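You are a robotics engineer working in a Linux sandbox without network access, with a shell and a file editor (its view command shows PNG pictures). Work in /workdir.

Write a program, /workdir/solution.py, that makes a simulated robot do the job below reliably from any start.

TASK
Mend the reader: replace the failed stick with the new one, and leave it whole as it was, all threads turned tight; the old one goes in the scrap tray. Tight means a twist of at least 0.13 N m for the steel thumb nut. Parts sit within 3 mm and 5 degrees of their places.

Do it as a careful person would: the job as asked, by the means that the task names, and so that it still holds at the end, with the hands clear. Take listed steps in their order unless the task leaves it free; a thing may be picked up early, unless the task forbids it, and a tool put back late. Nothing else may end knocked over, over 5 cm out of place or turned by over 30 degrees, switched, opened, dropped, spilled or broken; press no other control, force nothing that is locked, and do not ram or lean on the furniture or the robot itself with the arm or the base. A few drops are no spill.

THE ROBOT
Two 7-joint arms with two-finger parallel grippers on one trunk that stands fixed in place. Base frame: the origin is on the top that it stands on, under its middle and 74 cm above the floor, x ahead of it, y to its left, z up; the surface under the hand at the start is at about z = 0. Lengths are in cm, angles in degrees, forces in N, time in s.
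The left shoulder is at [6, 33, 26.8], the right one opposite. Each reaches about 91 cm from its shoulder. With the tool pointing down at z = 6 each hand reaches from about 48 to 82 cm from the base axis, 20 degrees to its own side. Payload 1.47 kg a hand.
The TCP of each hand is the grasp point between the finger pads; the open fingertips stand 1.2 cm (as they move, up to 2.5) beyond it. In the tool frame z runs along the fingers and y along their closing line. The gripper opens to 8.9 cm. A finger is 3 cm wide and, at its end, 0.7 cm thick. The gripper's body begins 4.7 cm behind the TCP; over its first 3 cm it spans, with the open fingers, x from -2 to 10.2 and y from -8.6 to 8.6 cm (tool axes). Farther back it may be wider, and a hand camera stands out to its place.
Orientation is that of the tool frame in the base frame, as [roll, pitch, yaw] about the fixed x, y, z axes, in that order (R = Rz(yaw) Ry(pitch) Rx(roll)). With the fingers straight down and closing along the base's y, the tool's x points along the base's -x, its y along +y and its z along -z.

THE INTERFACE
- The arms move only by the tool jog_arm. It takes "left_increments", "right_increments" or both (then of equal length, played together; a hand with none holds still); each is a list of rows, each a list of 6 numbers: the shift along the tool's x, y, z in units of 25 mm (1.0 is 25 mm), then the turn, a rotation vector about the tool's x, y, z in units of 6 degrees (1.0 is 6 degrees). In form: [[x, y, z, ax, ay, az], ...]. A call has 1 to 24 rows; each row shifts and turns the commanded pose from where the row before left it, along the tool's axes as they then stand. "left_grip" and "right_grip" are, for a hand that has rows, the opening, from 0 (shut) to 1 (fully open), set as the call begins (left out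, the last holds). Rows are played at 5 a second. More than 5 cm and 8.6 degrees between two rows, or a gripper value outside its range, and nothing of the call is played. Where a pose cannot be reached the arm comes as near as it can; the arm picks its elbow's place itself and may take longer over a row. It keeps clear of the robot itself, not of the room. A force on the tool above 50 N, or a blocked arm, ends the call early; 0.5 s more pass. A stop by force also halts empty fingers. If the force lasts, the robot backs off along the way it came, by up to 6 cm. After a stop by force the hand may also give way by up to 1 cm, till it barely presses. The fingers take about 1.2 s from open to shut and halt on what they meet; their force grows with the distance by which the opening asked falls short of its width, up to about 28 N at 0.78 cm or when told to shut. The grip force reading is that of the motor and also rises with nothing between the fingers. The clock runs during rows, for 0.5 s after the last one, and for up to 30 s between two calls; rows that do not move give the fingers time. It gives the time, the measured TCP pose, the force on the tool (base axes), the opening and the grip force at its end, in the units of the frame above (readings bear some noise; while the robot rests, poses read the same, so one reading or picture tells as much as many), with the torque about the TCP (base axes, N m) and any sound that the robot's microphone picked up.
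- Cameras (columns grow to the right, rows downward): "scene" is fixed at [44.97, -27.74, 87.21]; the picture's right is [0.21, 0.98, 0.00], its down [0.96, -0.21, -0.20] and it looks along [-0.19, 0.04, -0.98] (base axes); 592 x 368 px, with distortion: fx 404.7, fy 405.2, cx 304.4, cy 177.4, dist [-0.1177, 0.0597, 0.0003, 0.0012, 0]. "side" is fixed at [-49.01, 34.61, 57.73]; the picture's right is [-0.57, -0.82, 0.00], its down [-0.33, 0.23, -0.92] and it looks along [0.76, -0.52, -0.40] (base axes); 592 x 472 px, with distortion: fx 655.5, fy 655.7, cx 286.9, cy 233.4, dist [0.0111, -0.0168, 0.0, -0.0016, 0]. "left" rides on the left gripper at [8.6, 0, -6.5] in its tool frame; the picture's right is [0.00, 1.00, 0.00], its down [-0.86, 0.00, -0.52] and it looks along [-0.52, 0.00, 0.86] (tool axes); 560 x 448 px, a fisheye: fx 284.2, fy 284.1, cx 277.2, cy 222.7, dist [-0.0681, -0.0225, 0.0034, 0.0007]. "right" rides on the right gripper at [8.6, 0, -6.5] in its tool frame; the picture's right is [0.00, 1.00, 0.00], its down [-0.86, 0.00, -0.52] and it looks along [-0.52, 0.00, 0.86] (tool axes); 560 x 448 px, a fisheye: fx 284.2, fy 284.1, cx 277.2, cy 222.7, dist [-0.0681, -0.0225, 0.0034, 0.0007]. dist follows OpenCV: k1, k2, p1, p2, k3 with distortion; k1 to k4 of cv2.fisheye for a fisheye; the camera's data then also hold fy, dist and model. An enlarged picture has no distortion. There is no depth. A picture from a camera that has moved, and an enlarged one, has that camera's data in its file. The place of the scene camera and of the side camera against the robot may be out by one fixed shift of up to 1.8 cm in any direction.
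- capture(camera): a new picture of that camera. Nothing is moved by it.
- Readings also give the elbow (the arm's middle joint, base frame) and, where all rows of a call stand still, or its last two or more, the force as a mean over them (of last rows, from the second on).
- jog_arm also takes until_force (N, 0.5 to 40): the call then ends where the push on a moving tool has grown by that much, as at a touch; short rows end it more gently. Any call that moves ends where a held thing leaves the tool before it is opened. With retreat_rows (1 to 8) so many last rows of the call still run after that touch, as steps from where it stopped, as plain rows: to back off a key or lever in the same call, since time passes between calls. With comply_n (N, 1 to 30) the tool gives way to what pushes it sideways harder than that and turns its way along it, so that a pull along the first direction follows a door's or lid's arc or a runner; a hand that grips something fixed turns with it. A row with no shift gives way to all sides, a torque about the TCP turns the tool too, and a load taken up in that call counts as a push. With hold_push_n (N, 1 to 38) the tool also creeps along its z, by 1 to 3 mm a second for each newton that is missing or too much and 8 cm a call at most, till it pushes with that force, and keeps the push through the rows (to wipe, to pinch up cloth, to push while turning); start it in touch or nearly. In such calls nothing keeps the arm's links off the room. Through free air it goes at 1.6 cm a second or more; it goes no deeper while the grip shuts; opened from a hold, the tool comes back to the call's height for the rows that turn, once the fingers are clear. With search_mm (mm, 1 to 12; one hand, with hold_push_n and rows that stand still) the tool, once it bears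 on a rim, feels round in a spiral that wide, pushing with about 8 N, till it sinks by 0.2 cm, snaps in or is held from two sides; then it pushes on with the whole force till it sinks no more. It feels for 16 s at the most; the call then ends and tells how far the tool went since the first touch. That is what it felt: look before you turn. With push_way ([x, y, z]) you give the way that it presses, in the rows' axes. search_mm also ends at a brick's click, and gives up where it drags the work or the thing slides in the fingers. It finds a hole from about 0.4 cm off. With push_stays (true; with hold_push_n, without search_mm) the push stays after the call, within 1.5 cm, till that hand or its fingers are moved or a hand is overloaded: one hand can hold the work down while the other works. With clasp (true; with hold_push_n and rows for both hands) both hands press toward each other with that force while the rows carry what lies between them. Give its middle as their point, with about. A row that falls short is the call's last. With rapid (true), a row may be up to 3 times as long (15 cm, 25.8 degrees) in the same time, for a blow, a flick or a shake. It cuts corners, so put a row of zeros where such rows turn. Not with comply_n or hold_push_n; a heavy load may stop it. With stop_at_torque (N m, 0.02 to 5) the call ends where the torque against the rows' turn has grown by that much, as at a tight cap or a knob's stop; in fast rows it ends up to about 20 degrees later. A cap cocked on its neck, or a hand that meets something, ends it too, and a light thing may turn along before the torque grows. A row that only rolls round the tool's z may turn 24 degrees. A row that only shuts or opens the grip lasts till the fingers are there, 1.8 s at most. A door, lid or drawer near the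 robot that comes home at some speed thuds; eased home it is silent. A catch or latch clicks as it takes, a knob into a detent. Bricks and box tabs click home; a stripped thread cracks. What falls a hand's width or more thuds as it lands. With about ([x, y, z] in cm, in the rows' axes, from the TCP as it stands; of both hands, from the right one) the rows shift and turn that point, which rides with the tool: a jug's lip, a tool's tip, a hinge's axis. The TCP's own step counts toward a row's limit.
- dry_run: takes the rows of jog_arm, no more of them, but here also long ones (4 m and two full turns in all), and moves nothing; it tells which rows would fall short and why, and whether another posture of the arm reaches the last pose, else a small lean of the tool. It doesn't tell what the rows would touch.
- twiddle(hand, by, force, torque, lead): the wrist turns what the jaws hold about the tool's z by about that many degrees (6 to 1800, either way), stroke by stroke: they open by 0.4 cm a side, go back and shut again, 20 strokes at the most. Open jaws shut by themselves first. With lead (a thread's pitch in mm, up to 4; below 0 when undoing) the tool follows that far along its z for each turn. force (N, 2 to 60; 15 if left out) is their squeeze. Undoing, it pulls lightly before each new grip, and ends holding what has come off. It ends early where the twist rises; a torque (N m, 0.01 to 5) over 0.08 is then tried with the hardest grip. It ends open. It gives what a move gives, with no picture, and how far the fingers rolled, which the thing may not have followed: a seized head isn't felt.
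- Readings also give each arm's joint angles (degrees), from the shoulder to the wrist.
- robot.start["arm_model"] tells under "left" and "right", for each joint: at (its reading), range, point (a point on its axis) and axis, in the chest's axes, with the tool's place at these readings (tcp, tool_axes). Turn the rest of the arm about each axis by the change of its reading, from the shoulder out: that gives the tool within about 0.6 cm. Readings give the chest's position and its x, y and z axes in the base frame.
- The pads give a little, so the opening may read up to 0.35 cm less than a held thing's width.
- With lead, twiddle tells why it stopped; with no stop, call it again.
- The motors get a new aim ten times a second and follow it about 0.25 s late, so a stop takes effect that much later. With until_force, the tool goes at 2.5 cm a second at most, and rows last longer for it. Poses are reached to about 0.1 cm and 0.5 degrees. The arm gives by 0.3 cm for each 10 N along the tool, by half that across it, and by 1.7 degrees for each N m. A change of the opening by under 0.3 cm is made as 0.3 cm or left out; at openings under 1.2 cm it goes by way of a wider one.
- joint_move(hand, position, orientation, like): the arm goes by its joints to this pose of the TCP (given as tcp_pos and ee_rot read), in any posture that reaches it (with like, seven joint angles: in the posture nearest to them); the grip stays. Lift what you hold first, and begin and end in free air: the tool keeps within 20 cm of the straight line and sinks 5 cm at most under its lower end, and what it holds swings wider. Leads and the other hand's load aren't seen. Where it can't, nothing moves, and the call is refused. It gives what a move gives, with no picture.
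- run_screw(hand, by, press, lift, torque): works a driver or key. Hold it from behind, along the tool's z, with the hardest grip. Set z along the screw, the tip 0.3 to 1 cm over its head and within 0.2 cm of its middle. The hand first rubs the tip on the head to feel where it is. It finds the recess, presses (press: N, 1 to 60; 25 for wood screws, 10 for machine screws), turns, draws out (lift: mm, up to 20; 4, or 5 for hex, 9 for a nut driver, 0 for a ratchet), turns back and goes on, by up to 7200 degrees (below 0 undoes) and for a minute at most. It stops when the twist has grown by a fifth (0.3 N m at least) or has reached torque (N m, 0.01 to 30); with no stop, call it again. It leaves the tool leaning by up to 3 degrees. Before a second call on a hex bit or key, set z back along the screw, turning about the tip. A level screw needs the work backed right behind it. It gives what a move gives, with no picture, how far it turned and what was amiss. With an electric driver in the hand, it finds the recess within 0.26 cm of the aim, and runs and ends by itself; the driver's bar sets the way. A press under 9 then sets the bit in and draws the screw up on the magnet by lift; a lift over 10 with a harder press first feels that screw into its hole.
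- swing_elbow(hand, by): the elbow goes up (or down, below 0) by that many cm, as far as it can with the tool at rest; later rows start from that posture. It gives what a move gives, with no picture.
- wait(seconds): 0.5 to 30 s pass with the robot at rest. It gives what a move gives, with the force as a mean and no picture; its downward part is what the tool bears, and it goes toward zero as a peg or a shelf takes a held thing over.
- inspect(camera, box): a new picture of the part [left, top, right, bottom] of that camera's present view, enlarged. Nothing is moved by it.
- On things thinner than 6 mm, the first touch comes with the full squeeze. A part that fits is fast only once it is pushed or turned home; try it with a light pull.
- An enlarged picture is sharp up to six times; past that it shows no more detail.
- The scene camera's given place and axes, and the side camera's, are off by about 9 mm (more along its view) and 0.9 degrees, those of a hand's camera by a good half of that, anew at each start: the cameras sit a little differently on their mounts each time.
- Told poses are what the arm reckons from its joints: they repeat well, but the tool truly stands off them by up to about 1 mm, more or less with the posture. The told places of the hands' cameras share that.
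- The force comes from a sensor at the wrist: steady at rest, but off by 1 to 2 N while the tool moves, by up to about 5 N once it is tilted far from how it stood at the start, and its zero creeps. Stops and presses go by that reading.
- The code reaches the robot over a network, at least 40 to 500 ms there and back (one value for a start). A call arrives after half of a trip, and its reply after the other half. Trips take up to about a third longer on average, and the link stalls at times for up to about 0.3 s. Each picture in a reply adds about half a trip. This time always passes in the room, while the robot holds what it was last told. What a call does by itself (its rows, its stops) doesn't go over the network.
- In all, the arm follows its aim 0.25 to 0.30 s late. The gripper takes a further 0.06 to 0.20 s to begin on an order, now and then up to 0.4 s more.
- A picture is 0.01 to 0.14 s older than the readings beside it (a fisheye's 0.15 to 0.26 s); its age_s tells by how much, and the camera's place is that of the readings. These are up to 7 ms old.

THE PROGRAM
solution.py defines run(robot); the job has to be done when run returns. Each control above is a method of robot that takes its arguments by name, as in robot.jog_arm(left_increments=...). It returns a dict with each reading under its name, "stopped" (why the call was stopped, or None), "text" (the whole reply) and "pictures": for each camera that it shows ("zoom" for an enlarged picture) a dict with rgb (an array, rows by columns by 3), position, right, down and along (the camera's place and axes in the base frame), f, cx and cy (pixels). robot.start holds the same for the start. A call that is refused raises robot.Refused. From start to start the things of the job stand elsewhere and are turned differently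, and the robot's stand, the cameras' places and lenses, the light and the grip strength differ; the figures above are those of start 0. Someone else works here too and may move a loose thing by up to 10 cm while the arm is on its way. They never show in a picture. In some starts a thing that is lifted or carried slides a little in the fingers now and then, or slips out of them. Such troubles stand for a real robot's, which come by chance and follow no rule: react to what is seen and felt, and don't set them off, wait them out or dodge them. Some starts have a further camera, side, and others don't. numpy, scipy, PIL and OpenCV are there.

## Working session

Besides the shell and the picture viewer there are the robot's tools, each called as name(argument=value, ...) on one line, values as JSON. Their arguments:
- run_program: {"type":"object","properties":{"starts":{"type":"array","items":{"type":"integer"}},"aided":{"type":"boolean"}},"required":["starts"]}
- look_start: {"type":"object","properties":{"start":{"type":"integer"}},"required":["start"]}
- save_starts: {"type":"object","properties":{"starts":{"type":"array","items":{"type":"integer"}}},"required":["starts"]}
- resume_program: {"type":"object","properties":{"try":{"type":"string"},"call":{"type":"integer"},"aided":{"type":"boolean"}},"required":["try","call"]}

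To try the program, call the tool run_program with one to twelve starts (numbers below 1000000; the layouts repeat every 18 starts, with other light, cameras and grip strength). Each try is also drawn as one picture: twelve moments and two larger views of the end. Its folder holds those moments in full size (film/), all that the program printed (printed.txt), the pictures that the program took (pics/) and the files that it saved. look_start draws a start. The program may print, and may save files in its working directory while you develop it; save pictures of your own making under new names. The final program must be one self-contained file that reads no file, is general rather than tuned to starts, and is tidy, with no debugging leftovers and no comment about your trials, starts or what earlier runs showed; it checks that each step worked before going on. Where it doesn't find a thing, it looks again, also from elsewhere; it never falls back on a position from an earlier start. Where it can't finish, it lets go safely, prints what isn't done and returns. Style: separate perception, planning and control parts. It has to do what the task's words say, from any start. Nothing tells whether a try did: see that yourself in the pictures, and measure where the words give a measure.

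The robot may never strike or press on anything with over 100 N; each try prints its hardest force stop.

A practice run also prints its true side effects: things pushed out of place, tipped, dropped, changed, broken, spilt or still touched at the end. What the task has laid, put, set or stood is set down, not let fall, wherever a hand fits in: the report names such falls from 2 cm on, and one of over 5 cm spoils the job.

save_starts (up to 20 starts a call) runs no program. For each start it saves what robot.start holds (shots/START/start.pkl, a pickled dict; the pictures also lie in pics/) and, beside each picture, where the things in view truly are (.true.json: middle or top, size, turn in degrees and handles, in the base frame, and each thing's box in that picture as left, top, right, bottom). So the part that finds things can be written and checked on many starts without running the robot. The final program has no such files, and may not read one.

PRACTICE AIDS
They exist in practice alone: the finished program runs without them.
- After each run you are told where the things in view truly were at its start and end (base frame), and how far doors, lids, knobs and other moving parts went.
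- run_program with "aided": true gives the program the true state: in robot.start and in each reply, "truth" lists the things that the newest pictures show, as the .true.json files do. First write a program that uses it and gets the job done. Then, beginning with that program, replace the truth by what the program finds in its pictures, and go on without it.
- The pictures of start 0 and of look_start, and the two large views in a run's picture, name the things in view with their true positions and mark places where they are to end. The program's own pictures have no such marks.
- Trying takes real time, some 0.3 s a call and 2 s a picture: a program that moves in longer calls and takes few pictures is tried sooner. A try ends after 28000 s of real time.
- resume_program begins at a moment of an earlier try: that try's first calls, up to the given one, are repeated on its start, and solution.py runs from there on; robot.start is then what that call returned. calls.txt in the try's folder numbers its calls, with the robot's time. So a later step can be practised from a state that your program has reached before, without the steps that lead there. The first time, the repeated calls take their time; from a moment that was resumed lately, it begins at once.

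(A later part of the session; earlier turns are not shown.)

```bash
cd /workdir && wc -l src/*.py && cat src/00_head.py src/10_parts.py
```

```text
   176 src/00_head.py
   276 src/10_parts.py
   250 src/20_vision.py
   214 src/25_search.py
   131 src/27_world.py
    98 src/30_arms.py
   251 src/33_planner.py
   156 src/36_grasps.py
   247 src/40_arm.py
   191 src/43_scout.py
   229 src/46_handler.py
   354 src/50_job.py
  2573 total
"""Mends the M.2 stick reader: takes it apart, swaps the stick and builds it up again.

Lengths are in cm, angles in degrees, forces in N.  Poses are 4 x 4 matrices in the
robot's base frame.  The file has five parts: geometry, part models, perception,
planning and control; the job itself is at the end.
"""
import collections
import contextlib
import copy
import functools
import itertools

import cv2
import numpy as np
from scipy.spatial.transform import Rotation

HANDS = ("left", "right")


class Failure(Exception):
    """A step did not work."""


class Unreachable(Failure):
    """No hand gets to a pose."""


class Dropped(Failure):
    """A part has left the fingers, or the place where it was put."""


def other_hand(hand):
    return HANDS[hand == "left"]


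# ======================================================================================
# Geometry
# ======================================================================================

def shift(x=0.0, y=0.0, z=0.0):
    pose = np.eye(4)
    pose[:3, 3] = x, y, z
    return pose


def turn(x=0.0, y=0.0, z=0.0):
    """The pose of a rotation vector given in degrees."""
    pose = np.eye(4)
    pose[:3, :3] = Rotation.from_rotvec(np.radians([x, y, z])).as_matrix()
    return pose


def flat(x, y, z, yaw):
    return shift(x, y, z) @ turn(z=yaw)


def nudge(pose, step):
    """The pose moved by [x, y, z, ax, ay, az] along and about its own axes."""
    return pose @ shift(*step[:3]) @ turn(*step[3:])


def inverse(pose):
    back = np.eye(4)
    back[:3, :3] = pose[:3, :3].T
    back[:3, 3] = -pose[:3, :3].T @ pose[:3, 3]
    return back


def between(start, end):
    """The step that nudges one pose into another."""
    change = inverse(start) @ end
    return np.r_[change[:3, 3], np.degrees(Rotation.from_matrix(change[:3, :3]).as_rotvec())]


def apart(first, second):
    """Distance and angle between two poses."""
    step = between(first, second)
    return np.linalg.norm(step[:3]), np.linalg.norm(step[3:])


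def carry(pose, points):
    return np.asarray(points, float) @ pose[:3, :3].T + pose[:3, 3]


def place_of(pose):
    return pose[:3, 3].copy()


def yaw_of(pose):
    return np.degrees(np.arctan2(pose[1, 0], pose[0, 0]))


def lean_of(pose):
    """Angle between the pose's z and the vertical."""
    return np.degrees(np.arccos(np.clip(pose[2, 2], -1, 1)))


def levelled(pose):
    """The pose set upright on the table."""
    return flat(*place_of(pose)[:2], 0, yaw_of(pose))


def raised(pose, height):
    return shift(z=height) @ pose


def wrap(angle):
    return (angle + 180) % 360 - 180


def unit(vectors):
    return vectors / np.maximum(np.linalg.norm(vectors, axis=-1, keepdims=True), 1e-9)


def pointing_down(azimuth, tilt=0.0):
    """A tool with its camera toward the azimuth; tilt > 0 leans the wrist to that side."""
    return turn(z=azimuth) @ turn(y=tilt) @ turn(x=180)


def rectangle(x0, x1, half):
    return np.array([[x0, -half], [x1, -half], [x1, half], [x0, half]], float)


def polygon(x, y, radius, sides=16, phase=0.0):
    angles = np.radians(phase) + np.arange(sides) * 2 * np.pi / sides
    return np.c_[x + radius * np.cos(angles), y + radius * np.sin(angles)]


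class Solid:
    """A convex body, as the half spaces normal . point <= offset."""

    def __init__(self, normals, offsets):
        self.normals, self.offsets = normals, offsets

    @classmethod
    def prism(cls, outline, bottom, top):
        sides = np.roll(outline, -1, 0) - outline
        normals = unit(np.c_[sides[:, 1], -sides[:, 0], np.zeros(len(sides))])
        offsets = (normals[:, :2] * outline).sum(1)
        return cls(np.vstack([normals, [0, 0, 1], [0, 0, -1]]), np.r_[offsets, top, -bottom])

    @classmethod
    def box(cls, x, y, z):
        return cls(np.vstack([np.eye(3), -np.eye(3)]),
                   np.array([x[1], y[1], z[1], -x[0], -y[0], -z[0]], float))

    def moved(self, pose):
        normals = self.normals @ pose[:3, :3].T
        return Solid(normals, self.offsets + normals @ pose[:3, 3])

    def grown(self, margin):
        return Solid(self.normals, self.offsets + margin)

    def distance(self, points):
        """A lower bound of each point's distance; below 0 inside."""
        return (points @ self.normals.T - self.offsets).max(-1)

    def hides(self, points, eye):
        """Whether the body lies between each point and the eye."""
        near = points @ self.normals.T - self.offsets + 0.004
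        far = self.normals @ eye - self.offsets + 0.004
        slope = far - near
        crossing = -near / np.where(np.abs(slope) < 1e-9, 1e-9, slope)
        enters = np.where(slope < 0, crossing, 0).max(1)
        leaves = np.where(slope >= 0, crossing, 1).min(1)
        return np.maximum(enters, 0) < np.minimum(leaves, 1)


class Ball:
    def __init__(self, middle, radius):
        self.middle, self.radius = middle, radius

    def hides(self, points, eye):
        """Whether the ball lies on the line from each point to the eye."""
        toward = self.middle - eye
        return unit(points - eye) @ toward > np.sqrt(max(toward @ toward - self.radius ** 2, 0))
# ======================================================================================
# Part models.  Each part's frame lies under its middle, x along it; the reader's x
# points to the socket.
# ======================================================================================

STUD_X, STUD_TOP, PLATE_TOP = 8.0, 3.9, 1.2
NUTS = ("first nut", "second nut")
SEATS = {"old stick": shift(0.6, 0, 1.4), "new stick": shift(0.6, 0, 1.4), "plug": shift(-4.2, 0, 1.62),
         "heat sink": shift(z=2.2), "hood": shift(z=2.6),
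         "first nut": shift(-STUD_X, 0, 2.9), "second nut": shift(STUD_X, 0, 2.9)}
THREAD_LENGTH = 0.5     # a nut that has run off its thread rests this much above its seat
PLUG_PROUD = 0.16       # a plug that has not snapped in stands this much above its seat
STICK_TRAVEL = 0.57     # a stick lifts out this far behind its seat
NUT_HEIGHT, STICK_HEIGHT, PLUG_HEIGHT, PIN_LENGTH, TRAY_FLOOR = 1.1, 0.8, 1.225, 0.8, 0.4


class Shape:
    """What the cameras can see of a part: edges, round rods, solids and coloured spots.

    face: the height of the face by which it is best known from above.
    repeat: the turn after which it looks the same, 0 for a round part.
    echoes: shifts along x that bring some of its edges onto others.
    telltales: the colours without which it is something else.
    """

    def __init__(self, face, repeat, spacing=0.2, echoes=(), telltales=()):
        self.face, self.repeat, self.spacing, self.echoes, self.telltales = face, repeat, spacing, echoes, telltales
        self.points, self.tangents, self.weights = np.zeros((0, 3)), np.zeros((0, 3)), np.zeros(0)
        self.rods, self.blocks, self.solids, self.spots = [], [], [], {}

    @property
    def radius(self):
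        return np.linalg.norm(self.points[:, :2], axis=1).max()

    def _add(self, points, tangents, weight):
        self.points = np.vstack([self.points, points])
        self.tangents = np.vstack([self.tangents, tangents])
        self.weights = np.r_[self.weights, np.full(len(points), weight)]

    def line(self, start, end, weight=1.0, trim=0.1):
        start, end = np.array(start, float), np.array(end, float)
        length, way = np.linalg.norm(end - start), unit(end - start)
        count = max(2, round((length - 2 * trim) / self.spacing))
        steps = trim + (np.arange(count) + 0.5) / count * (length - 2 * trim)
        self._add(start + steps[:, None] * way, np.tile(way, (count, 1)), weight)

    def loop(self, outline, z, weight=1.0, trim=0.1, sides=None):
        for side in range(len(outline)) if sides is None else sides:
            self.line([*outline[side], z], [*outline[(side + 1) % len(outline)], z], weight, trim)

    def circle(self, x, y, z, radius, weight=1.0):
        ring = polygon(0, 0, 1, max(16, round(2 * np.pi * radius / self.spacing)), 4)
        self._add(np.c_[[x, y] + radius * ring, np.full(len(ring), z)],
                  np.c_[-ring[:, 1], ring[:, 0], np.zeros(len(ring))], weight)

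    def rod(self, x, y, radius, bottom, top, weight=1.0):
        self.rods.append((np.array([x, y]), radius, bottom, top, weight))
        self.block(polygon(x, y, radius - 0.005), bottom, top)

    def block(self, outline, bottom, top):
        self.blocks.append((outline, bottom, top))
        self.solids.append(Solid.prism(outline, bottom, top))

    def slab(self, outline, bottom, top, trim=0.1):
        self.loop(outline, top, trim=trim)
        self.block(outline, bottom, top)

    def add_spots(self, colour, spots):
        self.spots[colour] = np.vstack([self.spots.get(colour, np.zeros((0, 3))), spots])

    def paint(self, colour, xs, ys, z):
        self.add_spots(colour, list(itertools.product(xs, ys, [z])))

    def paint_round(self, colour, radius, z):
        self.add_spots(colour, np.c_[polygon(0, 0, radius + 0.02, 8), np.full(8, z)])

    def corners(self):
        return np.vstack([np.c_[outline, np.full(len(outline), z)]
                          for outline, bottom, top in self.blocks for z in (bottom, top)])

    def edges_for(self, eye):
        """All edge points with their tangents and weights; a rod's sides depend on the eye."""
        points, tangents, weights = [self.points], [self.tangents], [self.weights]
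        for middle, radius, bottom, top, weight in self.rods:
            toward = eye[:2] - middle
            if weight and np.linalg.norm(toward) > 4 * radius:
                heights = np.linspace(bottom + 0.1, top - 0.1, 8)
                for side in (-1, 1):
                    angle = np.arctan2(toward[1], toward[0]) + side * np.arccos(radius / np.linalg.norm(toward))
                    foot = middle + radius * np.array([np.cos(angle), np.sin(angle)])
                    points.append(np.c_[np.tile(foot, (8, 1)), heights])
                    tangents.append(np.tile([0.0, 0.0, 1.0], (8, 1)))
                    weights.append(np.full(8, weight))
        return np.vstack(points), np.vstack(tangents), np.concatenate(weights)

    def add(self, other, pose):
        """Takes in another shape that stands upright at this pose."""
        rotation, (x, y, z) = pose[:2, :2].T, place_of(pose)
        self.points = np.vstack([self.points, carry(pose, other.points)])
        self.tangents = np.vstack([self.tangents, other.tangents @ pose[:3, :3].T])
        self.weights = np.r_[self.weights, other.weights]
        self.rods += [(middle @ rotation + [x, y], radius, bottom + z, top + z, weight)
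                      for middle, radius, bottom, top, weight in other.rods]
        for outline, bottom, top in other.blocks:
            self.block(outline @ rotation + [x, y], bottom + z, top + z)
        for colour, spots in other.spots.items():
            self.add_spots(colour, carry(pose, spots))
        if other.radius > self.radius / 2 and other.face + z > self.face:
            self.face, self.repeat = other.face + z, min(self.repeat, other.repeat)


def base_shape():
    shape = Shape(PLATE_TOP, 360)
    shape.slab(rectangle(-9.4, 9.4, 3.3), 0, PLATE_TOP - 0.01)
    shape.loop(rectangle(-3.4, 6.6, 2.4), PLATE_TOP)
    shape.slab(rectangle(4.0, 4.8, 1.3), PLATE_TOP, 1.92)
    shape.paint("blue", np.linspace(-2.5, 6, 6), (-1.9, 1.9), PLATE_TOP)
    shape.paint("grey", np.linspace(-8.5, 8.5, 6), (-2.85, 2.85), PLATE_TOP)
    for x in (-STUD_X, STUD_X):
        shape.slab(polygon(x, 0, 0.6, 6, 30), PLATE_TOP, 2.2, trim=0.05)
        shape.rod(x, 0, 0.25, 2.2, STUD_TOP - 0.15)
        shape.block(polygon(x, 0, 0.17), STUD_TOP - 0.15, STUD_TOP)
    return shape


def sink_shape():
    shape = Shape(0.4, 180)
    shape.slab(rectangle(-9, 9, 2.2), 0, 0.4, trim=0.25)
    shape.loop(rectangle(-9, 9, 2.2), 0, 0.3, trim=0.25)
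    shape.loop(rectangle(-3.1, 3.1, 2.15), 1.7, 0.5, sides=(0, 2))
    shape.block(rectangle(-3.1, 3.1, 2.15), 0.4, 1.7)
    for side in (-1, 1):
        shape.circle(side * STUD_X, 0, 0.4, 0.295)
        shape.circle(side * 4.2, 0, 0.4, 0.85)
    shape.paint("grey", (-7, -6, 6, 7), (-1.5, 1.5), 0.4)
    return shape


def hood_shape():
    shape = Shape(2.4, 180)
    shape.slab(rectangle(-5.55, 5.55, 2.4), 0, 2.4, trim=0.2)
    shape.loop(rectangle(-2, 2, 2), 2.4)
    shape.slab(rectangle(-9, 9, 1.4), 0, 0.3, trim=0.2)
    shape.loop(rectangle(-9, 9, 1.4), 0, 0.3, trim=0.2)
    for side in (-1, 1):
        shape.circle(side * STUD_X, 0, 0.3, 0.295)
    shape.paint("blue", (-4.8, -3.8, -2.8, 2.8, 3.8, 4.8), (-1.6, 0, 1.6), 2.4)
    shape.paint("dark", (-1.3, 0, 1.3), (-1.3, 0, 1.3), 2.4)
    return shape


def nut_shape():
    shape = Shape(NUT_HEIGHT, 0, spacing=0.1)
    shape.circle(0, 0, NUT_HEIGHT, 1.02, 0.5)
    shape.circle(0, 0, NUT_HEIGHT, 0.28)
    shape.block(polygon(0, 0, 1.0), 0, NUT_HEIGHT)
    shape.paint("grey", (-0.5, 0.5), (-0.5, 0.5), NUT_HEIGHT)
    return shape


def plug_shape():
    shape = Shape(PLUG_HEIGHT, 0, spacing=0.1)
    for z, radius, weight in ((PLUG_HEIGHT, 0.68, 0.5), (1.135, 0.74, 0.5), (0, 0.74, 0.5), (-PIN_LENGTH, 0.14, 0.3)):
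        shape.circle(0, 0, z, radius, weight)
    shape.block(polygon(0, 0, 0.67), 1.135, PLUG_HEIGHT - 0.01)
    shape.rod(0, 0, 0.74, 0, 1.13)
    shape.rod(0, 0, 0.25, -0.55, 0, 0.5)
    shape.block(polygon(0, 0, 0.13), -PIN_LENGTH, -0.55)
    shape.paint("yellow", (-0.3, 0, 0.3), (-0.3, 0, 0.3), PLUG_HEIGHT)
    return shape


def fallen_nut_shape():
    shape = Shape(NUT_HEIGHT, 0, spacing=0.1)
    shape.rod(0, 0, 1.06, 0.08, NUT_HEIGHT - 0.08)
    shape.block(polygon(0, 0, 0.95), 0, NUT_HEIGHT)
    for z, paint in ((0, -0.04), (NUT_HEIGHT, NUT_HEIGHT)):
        shape.circle(0, 0, z, 1.02, 0.5)
        shape.circle(0, 0, z, 0.28)
        shape.paint("grey", (-0.5, 0.5), (-0.5, 0.5), paint)
    return shape


def fallen_plug_shape():
    shape = plug_shape()
    for radius, z in ((0.75, 0.3), (0.75, 0.9), (0.25, -0.5)):
        shape.paint_round("yellow", radius, z)
    return shape


def stick_shape(label):
    shape = Shape(STICK_HEIGHT, 360, spacing=0.15, echoes=(-0.8, -0.4, 0.4, 0.8), telltales=(label, "copper"))
    shape.slab(rectangle(-3.37, 3.4, 1.1), 0, STICK_HEIGHT - 0.01)
    shape.loop(rectangle(-3.0, 3.0, 0.95), STICK_HEIGHT - 0.01)
    shape.loop(rectangle(-4.38, -3.37, 1.1), 0.22, 2.2, sides=(0, 2, 3))      # only the ends show which way it lies
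    shape.loop(rectangle(3.4, 3.82, 0.95), 0.22, 2.2, sides=(0, 1, 2))
    shape.block(rectangle(-4.38, -3.37, 1.1), 0.1, 0.22)
    shape.block(rectangle(3.4, 3.82, 0.95), 0.1, 0.22)
    shape.paint(label, (-2.75, 2.75), (-0.6, 0, 0.6), STICK_HEIGHT)
    shape.paint("copper", (-3.2, 3.2), (-0.6, 0, 0.6), STICK_HEIGHT)
    shape.paint("green", (-4.2, -3.9), (-0.7, 0, 0.7), 0.22)
    return shape


def tray_shape():
    shape = Shape(2.2, 180, spacing=0.3)
    shape.loop(rectangle(-6.5, 6.5, 3.75), 2.2, trim=1.0)
    shape.block(rectangle(-6.3, 6.3, 3.55), 0, TRAY_FLOOR)
    for side in (-1, 1):
        shape.block(rectangle(-6.4, 6.4, 0.15) + [0, side * 3.5], 0, 2.1)
        shape.block(rectangle(-0.15, 0.15, 3.6) + [side * 6.25, 0], 0, 2.1)
    shape.paint("red", np.linspace(-5.5, 5.5, 6), (-2.8, 2.8), 2.2)
    shape.paint("red", (-5.5, 5.5), (-1, 1), 2.2)
    return shape


SHAPES = {"reader": base_shape(), "heat sink": sink_shape(), "hood": hood_shape(), "plug": plug_shape(),
          "first nut": nut_shape(), "second nut": nut_shape(), "tray": tray_shape(),
          "old stick": stick_shape("red"), "new stick": stick_shape("green")}


def on_its_side(radius, height):
    """The two ways in which a round part lies with its y level and its underside toward x."""
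    return [shift(z=radius) @ turn(y=-90) @ turn(z=spin) @ shift(z=-height / 2) for spin in (0, 180)]


UPRIGHT = np.eye(4)
LYING = {"plug": on_its_side(0.75, PLUG_HEIGHT), **dict.fromkeys(NUTS, on_its_side(1.06, NUT_HEIGHT))}
FALLEN_SHAPES = {**SHAPES, "plug": fallen_plug_shape(), **dict.fromkeys(NUTS, fallen_nut_shape())}


def rests_of(name):
    """The ways in which a part may come to rest after a fall."""
    return [UPRIGHT] + LYING.get(name, [])[:1] + [shift(z=PLUG_HEIGHT) @ turn(x=180)] * (name == "plug")


def finger_reach(opening):
    """How far the fingertips stand beyond the TCP."""
    return np.sqrt(5.5 ** 2 - (opening / 2 - 0.9) ** 2) - 3.0


def hand_boxes(opening):
    """The hand as boxes (x, y, z) in the tool frame: four for the fingers, then the rest."""
    tip, half = finger_reach(opening), opening / 2
    knuckle = 5.3 + 0.38 * opening
    boxes = []
    for side in (-1, 1):
        boxes.append(((-1.6, 1.6), sorted((side * half, side * (half + 0.75))), (tip - 4.7, tip)))
        boxes.append(((-0.9, 0.9), sorted((side * half, side * (half + 1.6))), (tip - 4.7, tip - 1.15)))
    return boxes + [((-1.8, 1.8), (-half - 2.2, half + 2.2), (-5.0, tip - 3.8)),
                    ((-1.8, 1.8), (-knuckle, knuckle), (-8.5, -4.0)),
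                    ((-2.9, 2.9), (-5.2, 5.2), (-8.5, -4.7)),
                    ((-3.8, 3.8), (-5.3, 5.3), (-18.5, -8.5)),
                    ((-5.7, -3.4), (-2.2, 2.2), (-12.7, -8.5)),
                    ((3.8, 8.0), (-0.6, 0.6), (-14.0, -8.5)),
                    ((7.4, 11.2), (-1.8, 1.8), (-10.5, -6.8)),
                    ((-3.9, 3.9), (-3.9, 3.9), (-29.5, -18.5))]


def hand_solids(tool, opening):
    return [Solid.box(*box).moved(tool) for box in hand_boxes(opening)]


def box_edges(box, spacing):
    """Points along a box's edges."""
    axes = [np.linspace(low, high, int((high - low) / spacing) + 2) for low, high in box]
    grid = np.array(list(itertools.product(*axes)))
    return grid[sum(np.isin(grid[:, k], box[k]) * 1 for k in range(3)) >= 2]


def finger_points(opening):
    return np.vstack([box_edges(box, 0.35) for box in hand_boxes(opening)[:4]])


def hand_points(opening):
    return np.vstack([box_edges(box, 1.2) for box in hand_boxes(opening)])
```

```bash
cd /workdir && cat src/25_search.py
```

```text
def ramp(values, low, high):
    return np.clip((values - low) / (high - low), 0, 1)


def likeness(colours, name):
    """How well an array of RGB values, rows by columns by 3, has the named colour."""
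    hue, saturation, value = cv2.split(cv2.cvtColor(colours.astype(np.float32) / 255, cv2.COLOR_RGB2HSV))
    if name == "dark":
        return ramp(value, 0.5, 0.35) * ramp(saturation * value, 0.2, 0.12)
    if name == "grey":
        return ramp(saturation, 0.35, 0.2) * ramp(value, 0.1, 0.2)
    middle, spread, least = {"blue": (220, 18, 0.42), "red": (358, 14, 0.3), "copper": (24, 12, 0.26),
                             "green": (140, 28, 0.22), "yellow": (48, 12, 0.3)}[name]
    return ramp(np.abs(wrap(hue - middle)), spread + 8, spread) * ramp(saturation, least - 0.08, least + 0.08)


def colour_match(view, shape, pose, others=()):
    """How well the shape's spots that are in view have their colours, from 0 to 1."""
    solids = [solid.moved(pose) for solid in shape.solids] + list(others)
    scores = {}
    for colour, spots in shape.spots.items():
        points = carry(pose, spots + [0, 0, 0.02])
        points = points[view.sees(points, solids)]
        if len(points):
            scores[colour] = likeness(view.colours(view.project(points)[None]), colour)[0]
    limits = [0.35 + np.mean(scores.get(colour, 0)) for colour in shape.telltales]
    return min([np.concatenate(list(scores.values())).mean() if scores else 0.4] + limits)


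class Grid:
    """A lattice of places on a level plane; rows run along y and columns along x."""

    def __init__(self, low, high, step):
        self.low, self.step = np.array(low[:2], float), step
        self.xs, self.ys = (np.arange(low[k], high[k], step) for k in (0, 1))
        self.shape = len(self.ys), len(self.xs)

    def points(self, z=0.0):
        x, y = np.meshgrid(self.xs, self.ys)
        return np.dstack([x, y, np.full(x.shape, z)])

    def cells(self, points):
        return (points[..., :2] - self.low) / self.step

    def read(self, values, points):
        cells = np.rint(self.cells(points)).astype(int)
        return values[np.clip(cells[..., 1], 0, self.shape[0] - 1), np.clip(cells[..., 0], 0, self.shape[1] - 1)]

    def fill(self, values, points, value):
        """Sets the cells under the points' convex hull."""
        hull = cv2.convexHull(np.rint(16 * self.cells(points)).astype(np.int32))
        cv2.fillConvexPoly(values, hull, float(value), shift=4)

    def disc(self, radius):
        size = 2 * int(round(radius / self.step)) + 1
        return cv2.getStructuringElement(cv2.MORPH_ELLIPSE, (size, size))

    def grown(self, values, radius):
        return cv2.dilate(values.astype(np.float32), self.disc(radius))

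    def closed(self, mask, radius):
        return cv2.morphologyEx(mask.astype(np.uint8), cv2.MORPH_CLOSE, self.disc(radius),
                                borderType=cv2.BORDER_REPLICATE) > 0

    def picture(self, view, z):
        """The view's colours on the plane at this height, and where the view shows that plane."""
        points = self.points(z)
        seen = view.sees(points.reshape(-1, 3)).reshape(self.shape)
        return view.colours(view.project(points)), seen


Sighting = collections.namedtuple("Sighting", "rating pose")


def best_of(sightings):
    return max(sightings, key=lambda sighting: sighting.rating)


def imprint(view, shape, pose, face):
    """A shape as the view casts it on the plane at height face: its edges (place, angle) and spots (colour, place)."""
    def cast(points):
        return (view.eye + (points - view.eye) * (face - view.eye[2]) / (points[:, 2:] - view.eye[2]))[:, :2]

    def shown(points):
        hidden = [solid.hides(points, carry(inverse(pose), view.eye)) for solid in shape.solids]
        return (np.abs(carry(pose, points)[:, 2] - face) < 0.7) & ~np.any(hidden, 0)

    points, tangents, _ = shape.edges_for(carry(inverse(pose), view.eye))
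    chosen = np.flatnonzero(shown(points))
    chosen = chosen[np.linspace(0, len(chosen) - 1, min(len(chosen), 70)).astype(int)]
    places = cast(carry(pose, points[chosen]))
    along = cast(carry(pose, points[chosen] + 0.01 * tangents[chosen])) - places
    spots = [(colour, place) for colour, spots in shape.spots.items()
             for place in cast(carry(pose, spots[shown(spots + [0, 0, 0.02])]))]
    return list(zip(places, np.arctan2(along[:, 0], -along[:, 1]))), spots


def search(view, shape, middle, reach, rest=UPRIGHT):
    """The three likeliest sightings of a shape within reach, which rests like this but for its place and yaw."""
    step = 0.1 if shape.radius < 2 else 0.2 if shape.radius < 6 else 0.3
    margin, middle = int((shape.radius + 2) / step), np.array(middle[:2])
    grid = Grid(middle - reach - margin * step, middle + reach + margin * step, step)
    face = carry(rest, [(0, 0, 0), (0, 0, shape.face)])[:, 2].max()
    colours, seen = grid.picture(view, face)
    dx, dy = (cv2.Sobel(colours, cv2.CV_32F, *order, scale=1 / 8) for order in ((1, 0), (0, 1)))
    energy = (dx * dx + dy * dy).mean(2) + 1e-6
    gain = seen / energy * np.sqrt(energy) / (np.sqrt(energy) + 4)
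    doubled = [cv2.GaussianBlur((gain * part.mean(2)).astype(np.float32), (0, 0), 0.8)
               for part in (dx * dx - dy * dy, 2 * dx * dy)]
    tints = {name: (likeness(colours, name) * seen).astype(np.float32) for name in shape.spots}
    rows, columns = grid.shape[0] - 2 * margin, grid.shape[1] - 2 * margin

    def window(values, place):
        column, row = np.clip(np.rint((place - middle) / step).astype(int), -margin, margin) + margin
        return values[row:row + rows, column:column + columns]

    best, best_yaw = np.full((rows, columns), -9.0), np.zeros((rows, columns))
    repeat = max(shape.repeat, 1) if abs(rest[2, 2]) > 0.5 else 360
    for yaw in np.arange(0, repeat, 4 if shape.radius > 6 else 8 if shape.radius > 2 else 15):
        edges, spots = imprint(view, shape, flat(*middle, 0, yaw) @ rest, face)
        score = np.zeros((rows, columns), np.float32)
        for place, angle in edges:
            score += window(doubled[0], place) * np.float32(np.cos(2 * angle) / len(edges))
            score += window(doubled[1], place) * np.float32(np.sin(2 * angle) / len(edges))
        for name, place in spots:
            score += window(tints[name], place) * np.float32(0.6 / len(spots))
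        best_yaw[score > best] = yaw
        best = np.maximum(best, score)
    sightings = []
    for _ in range(3):
        row, column = np.unravel_index(best.argmax(), best.shape)
        pose = flat(grid.xs[column + margin], grid.ys[row + margin], 0, best_yaw[row, column])
        sightings.append(Sighting(best[row, column], pose @ rest))
        cv2.circle(best, (int(column), int(row)), int(2 / step), -9.0, -1)
    return sightings


def search_fallen(view, name, middle, reach, height_at):
    """The likeliest poses of a part that lies anyhow, on the table or on other things."""
    shape, poses = FALLEN_SHAPES[name], []
    for rest in rests_of(name):
        sightings = [sighting for level in (0, 1.2, 2.2, 3.2, 5)
                     for sighting in search(view, shape, middle, reach, raised(rest, level))
                     if level < height_at(place_of(sighting.pose)) + 0.7]
        rays = []
        for rating, pose in sorted(sightings, key=lambda sighting: -sighting.rating):
            ray = unit(carry(pose, (0, 0, shape.face)) - view.eye)
            if rating > 0.3 and len(rays) < 4 and all(np.linalg.norm(ray - other) > 0.04 for other in rays):
                rays.append(ray)
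                poses.append(pose)
    return poses


def rated(view, shape, guess, spans, slack, others):
    """Fits a shape near a guess; gives its rating, from 0 to 1, and its pose."""
    fit = fit_shape([view], shape, guess, spans, slack, others)
    colour = colour_match(view, shape, fit.pose, others)
    return Sighting(fit.found * ramp(colour, 0.1, 0.7) * min(1, fit.seen / 0.08), fit.pose)


def best_fit(view, shape, guess, spans, slack, others):
    """The same, tried also where the shape's echoes may have led the fit astray."""
    slack, fine = np.maximum(spans, slack), np.minimum(spans, (0.15, 0.1, 0.15, 1.5, 1.5, 1))
    first = rated(view, shape, guess, spans, slack, others)
    return best_of([first] + [rated(view, shape, first.pose @ shift(x), fine, slack, others) for x in shape.echoes])


def identify(view, shape, guess, others=(), slack=(0, 0, 0, 0, 0, 0)):
    """Fits a shape at a rough pose, and the other way round if that is clearly better."""
    spans = (0.8, 0.8, 0, 0, 0, 5 if shape.repeat else 0)
    sighting = best_fit(view, shape, guess, spans, slack, others)
    if shape.repeat == 360:
        reverse = guess @ shift(shape.points[:, 0].min() + shape.points[:, 0].max()) @ turn(z=180)
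        reverse = best_fit(view, shape, reverse, spans, slack, others)
        if reverse.rating > 1.1 * sighting.rating:
            return reverse
    return sighting


def fit_fallen(views, shape, guess, others, random):
    """Fits a shape in all six steps, by drawing poses about the best so far; rates it by the worst view."""
    fits = []
    for _ in range(3):
        pose, ray = guess, np.r_[unit(place_of(guess) - views[0].eye) @ guess[:3, :3], 0, 0, 0]
        spread = np.diag(np.square([0.25 + 0.06 * shape.radius, 0.3, 0.3, 10, 10, 6])) + np.outer(ray, ray)
        for _ in range(10):
            steps = random.multivariate_normal(np.zeros(6), spread, 4000)
            reach = 2 * np.hypot(steps[:, :3].std(0).max(), np.radians(steps[:, 3:].std(0).max()) * shape.radius)
            scores = edge_scores(outlines_near(views, shape, pose, reach), pose, steps, 0.25)
            elite = steps[np.argsort(-scores)[:60]]
            pose, spread = nudge(pose, elite.mean(0)), 1.3 * np.cov(elite.T)
        pose = fit_shape(views, shape, pose, np.zeros(6), (0.2, 0.2, 0.2, 3, 3, 3)).pose
        slack = (0.05, 0.05, 0.05, 0.5, 0.5, 0.5)
        fits.append(Sighting(min(rated(view, shape, pose, np.zeros(6), slack, others).rating for view in views), pose))
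    return best_of(fits)


def near(name, first, second, distance, angle):
    """Whether two poses of a part are alike, but for turns that don't show."""
    change = inverse(first) @ second
    repeat = SHAPES[name].repeat
    spin = abs(wrap(yaw_of(change) * 360 / repeat)) * repeat / 360 if repeat else 0
    return np.linalg.norm(place_of(change)) < distance and max(lean_of(change), spin) < angle


def around(pose, x, y, top):
    """The corners of a box that stands about a pose."""
    return carry(pose, list(itertools.product((-x, x), (-y, y), (0, top))))


def frame_of(shape, pose, margin):
    """Points that frame a shape with a margin."""
    corners = carry(pose, shape.corners())
    return np.vstack([corners + [x, y, 0] for x, y in polygon(0, 0, margin, 8)])
```

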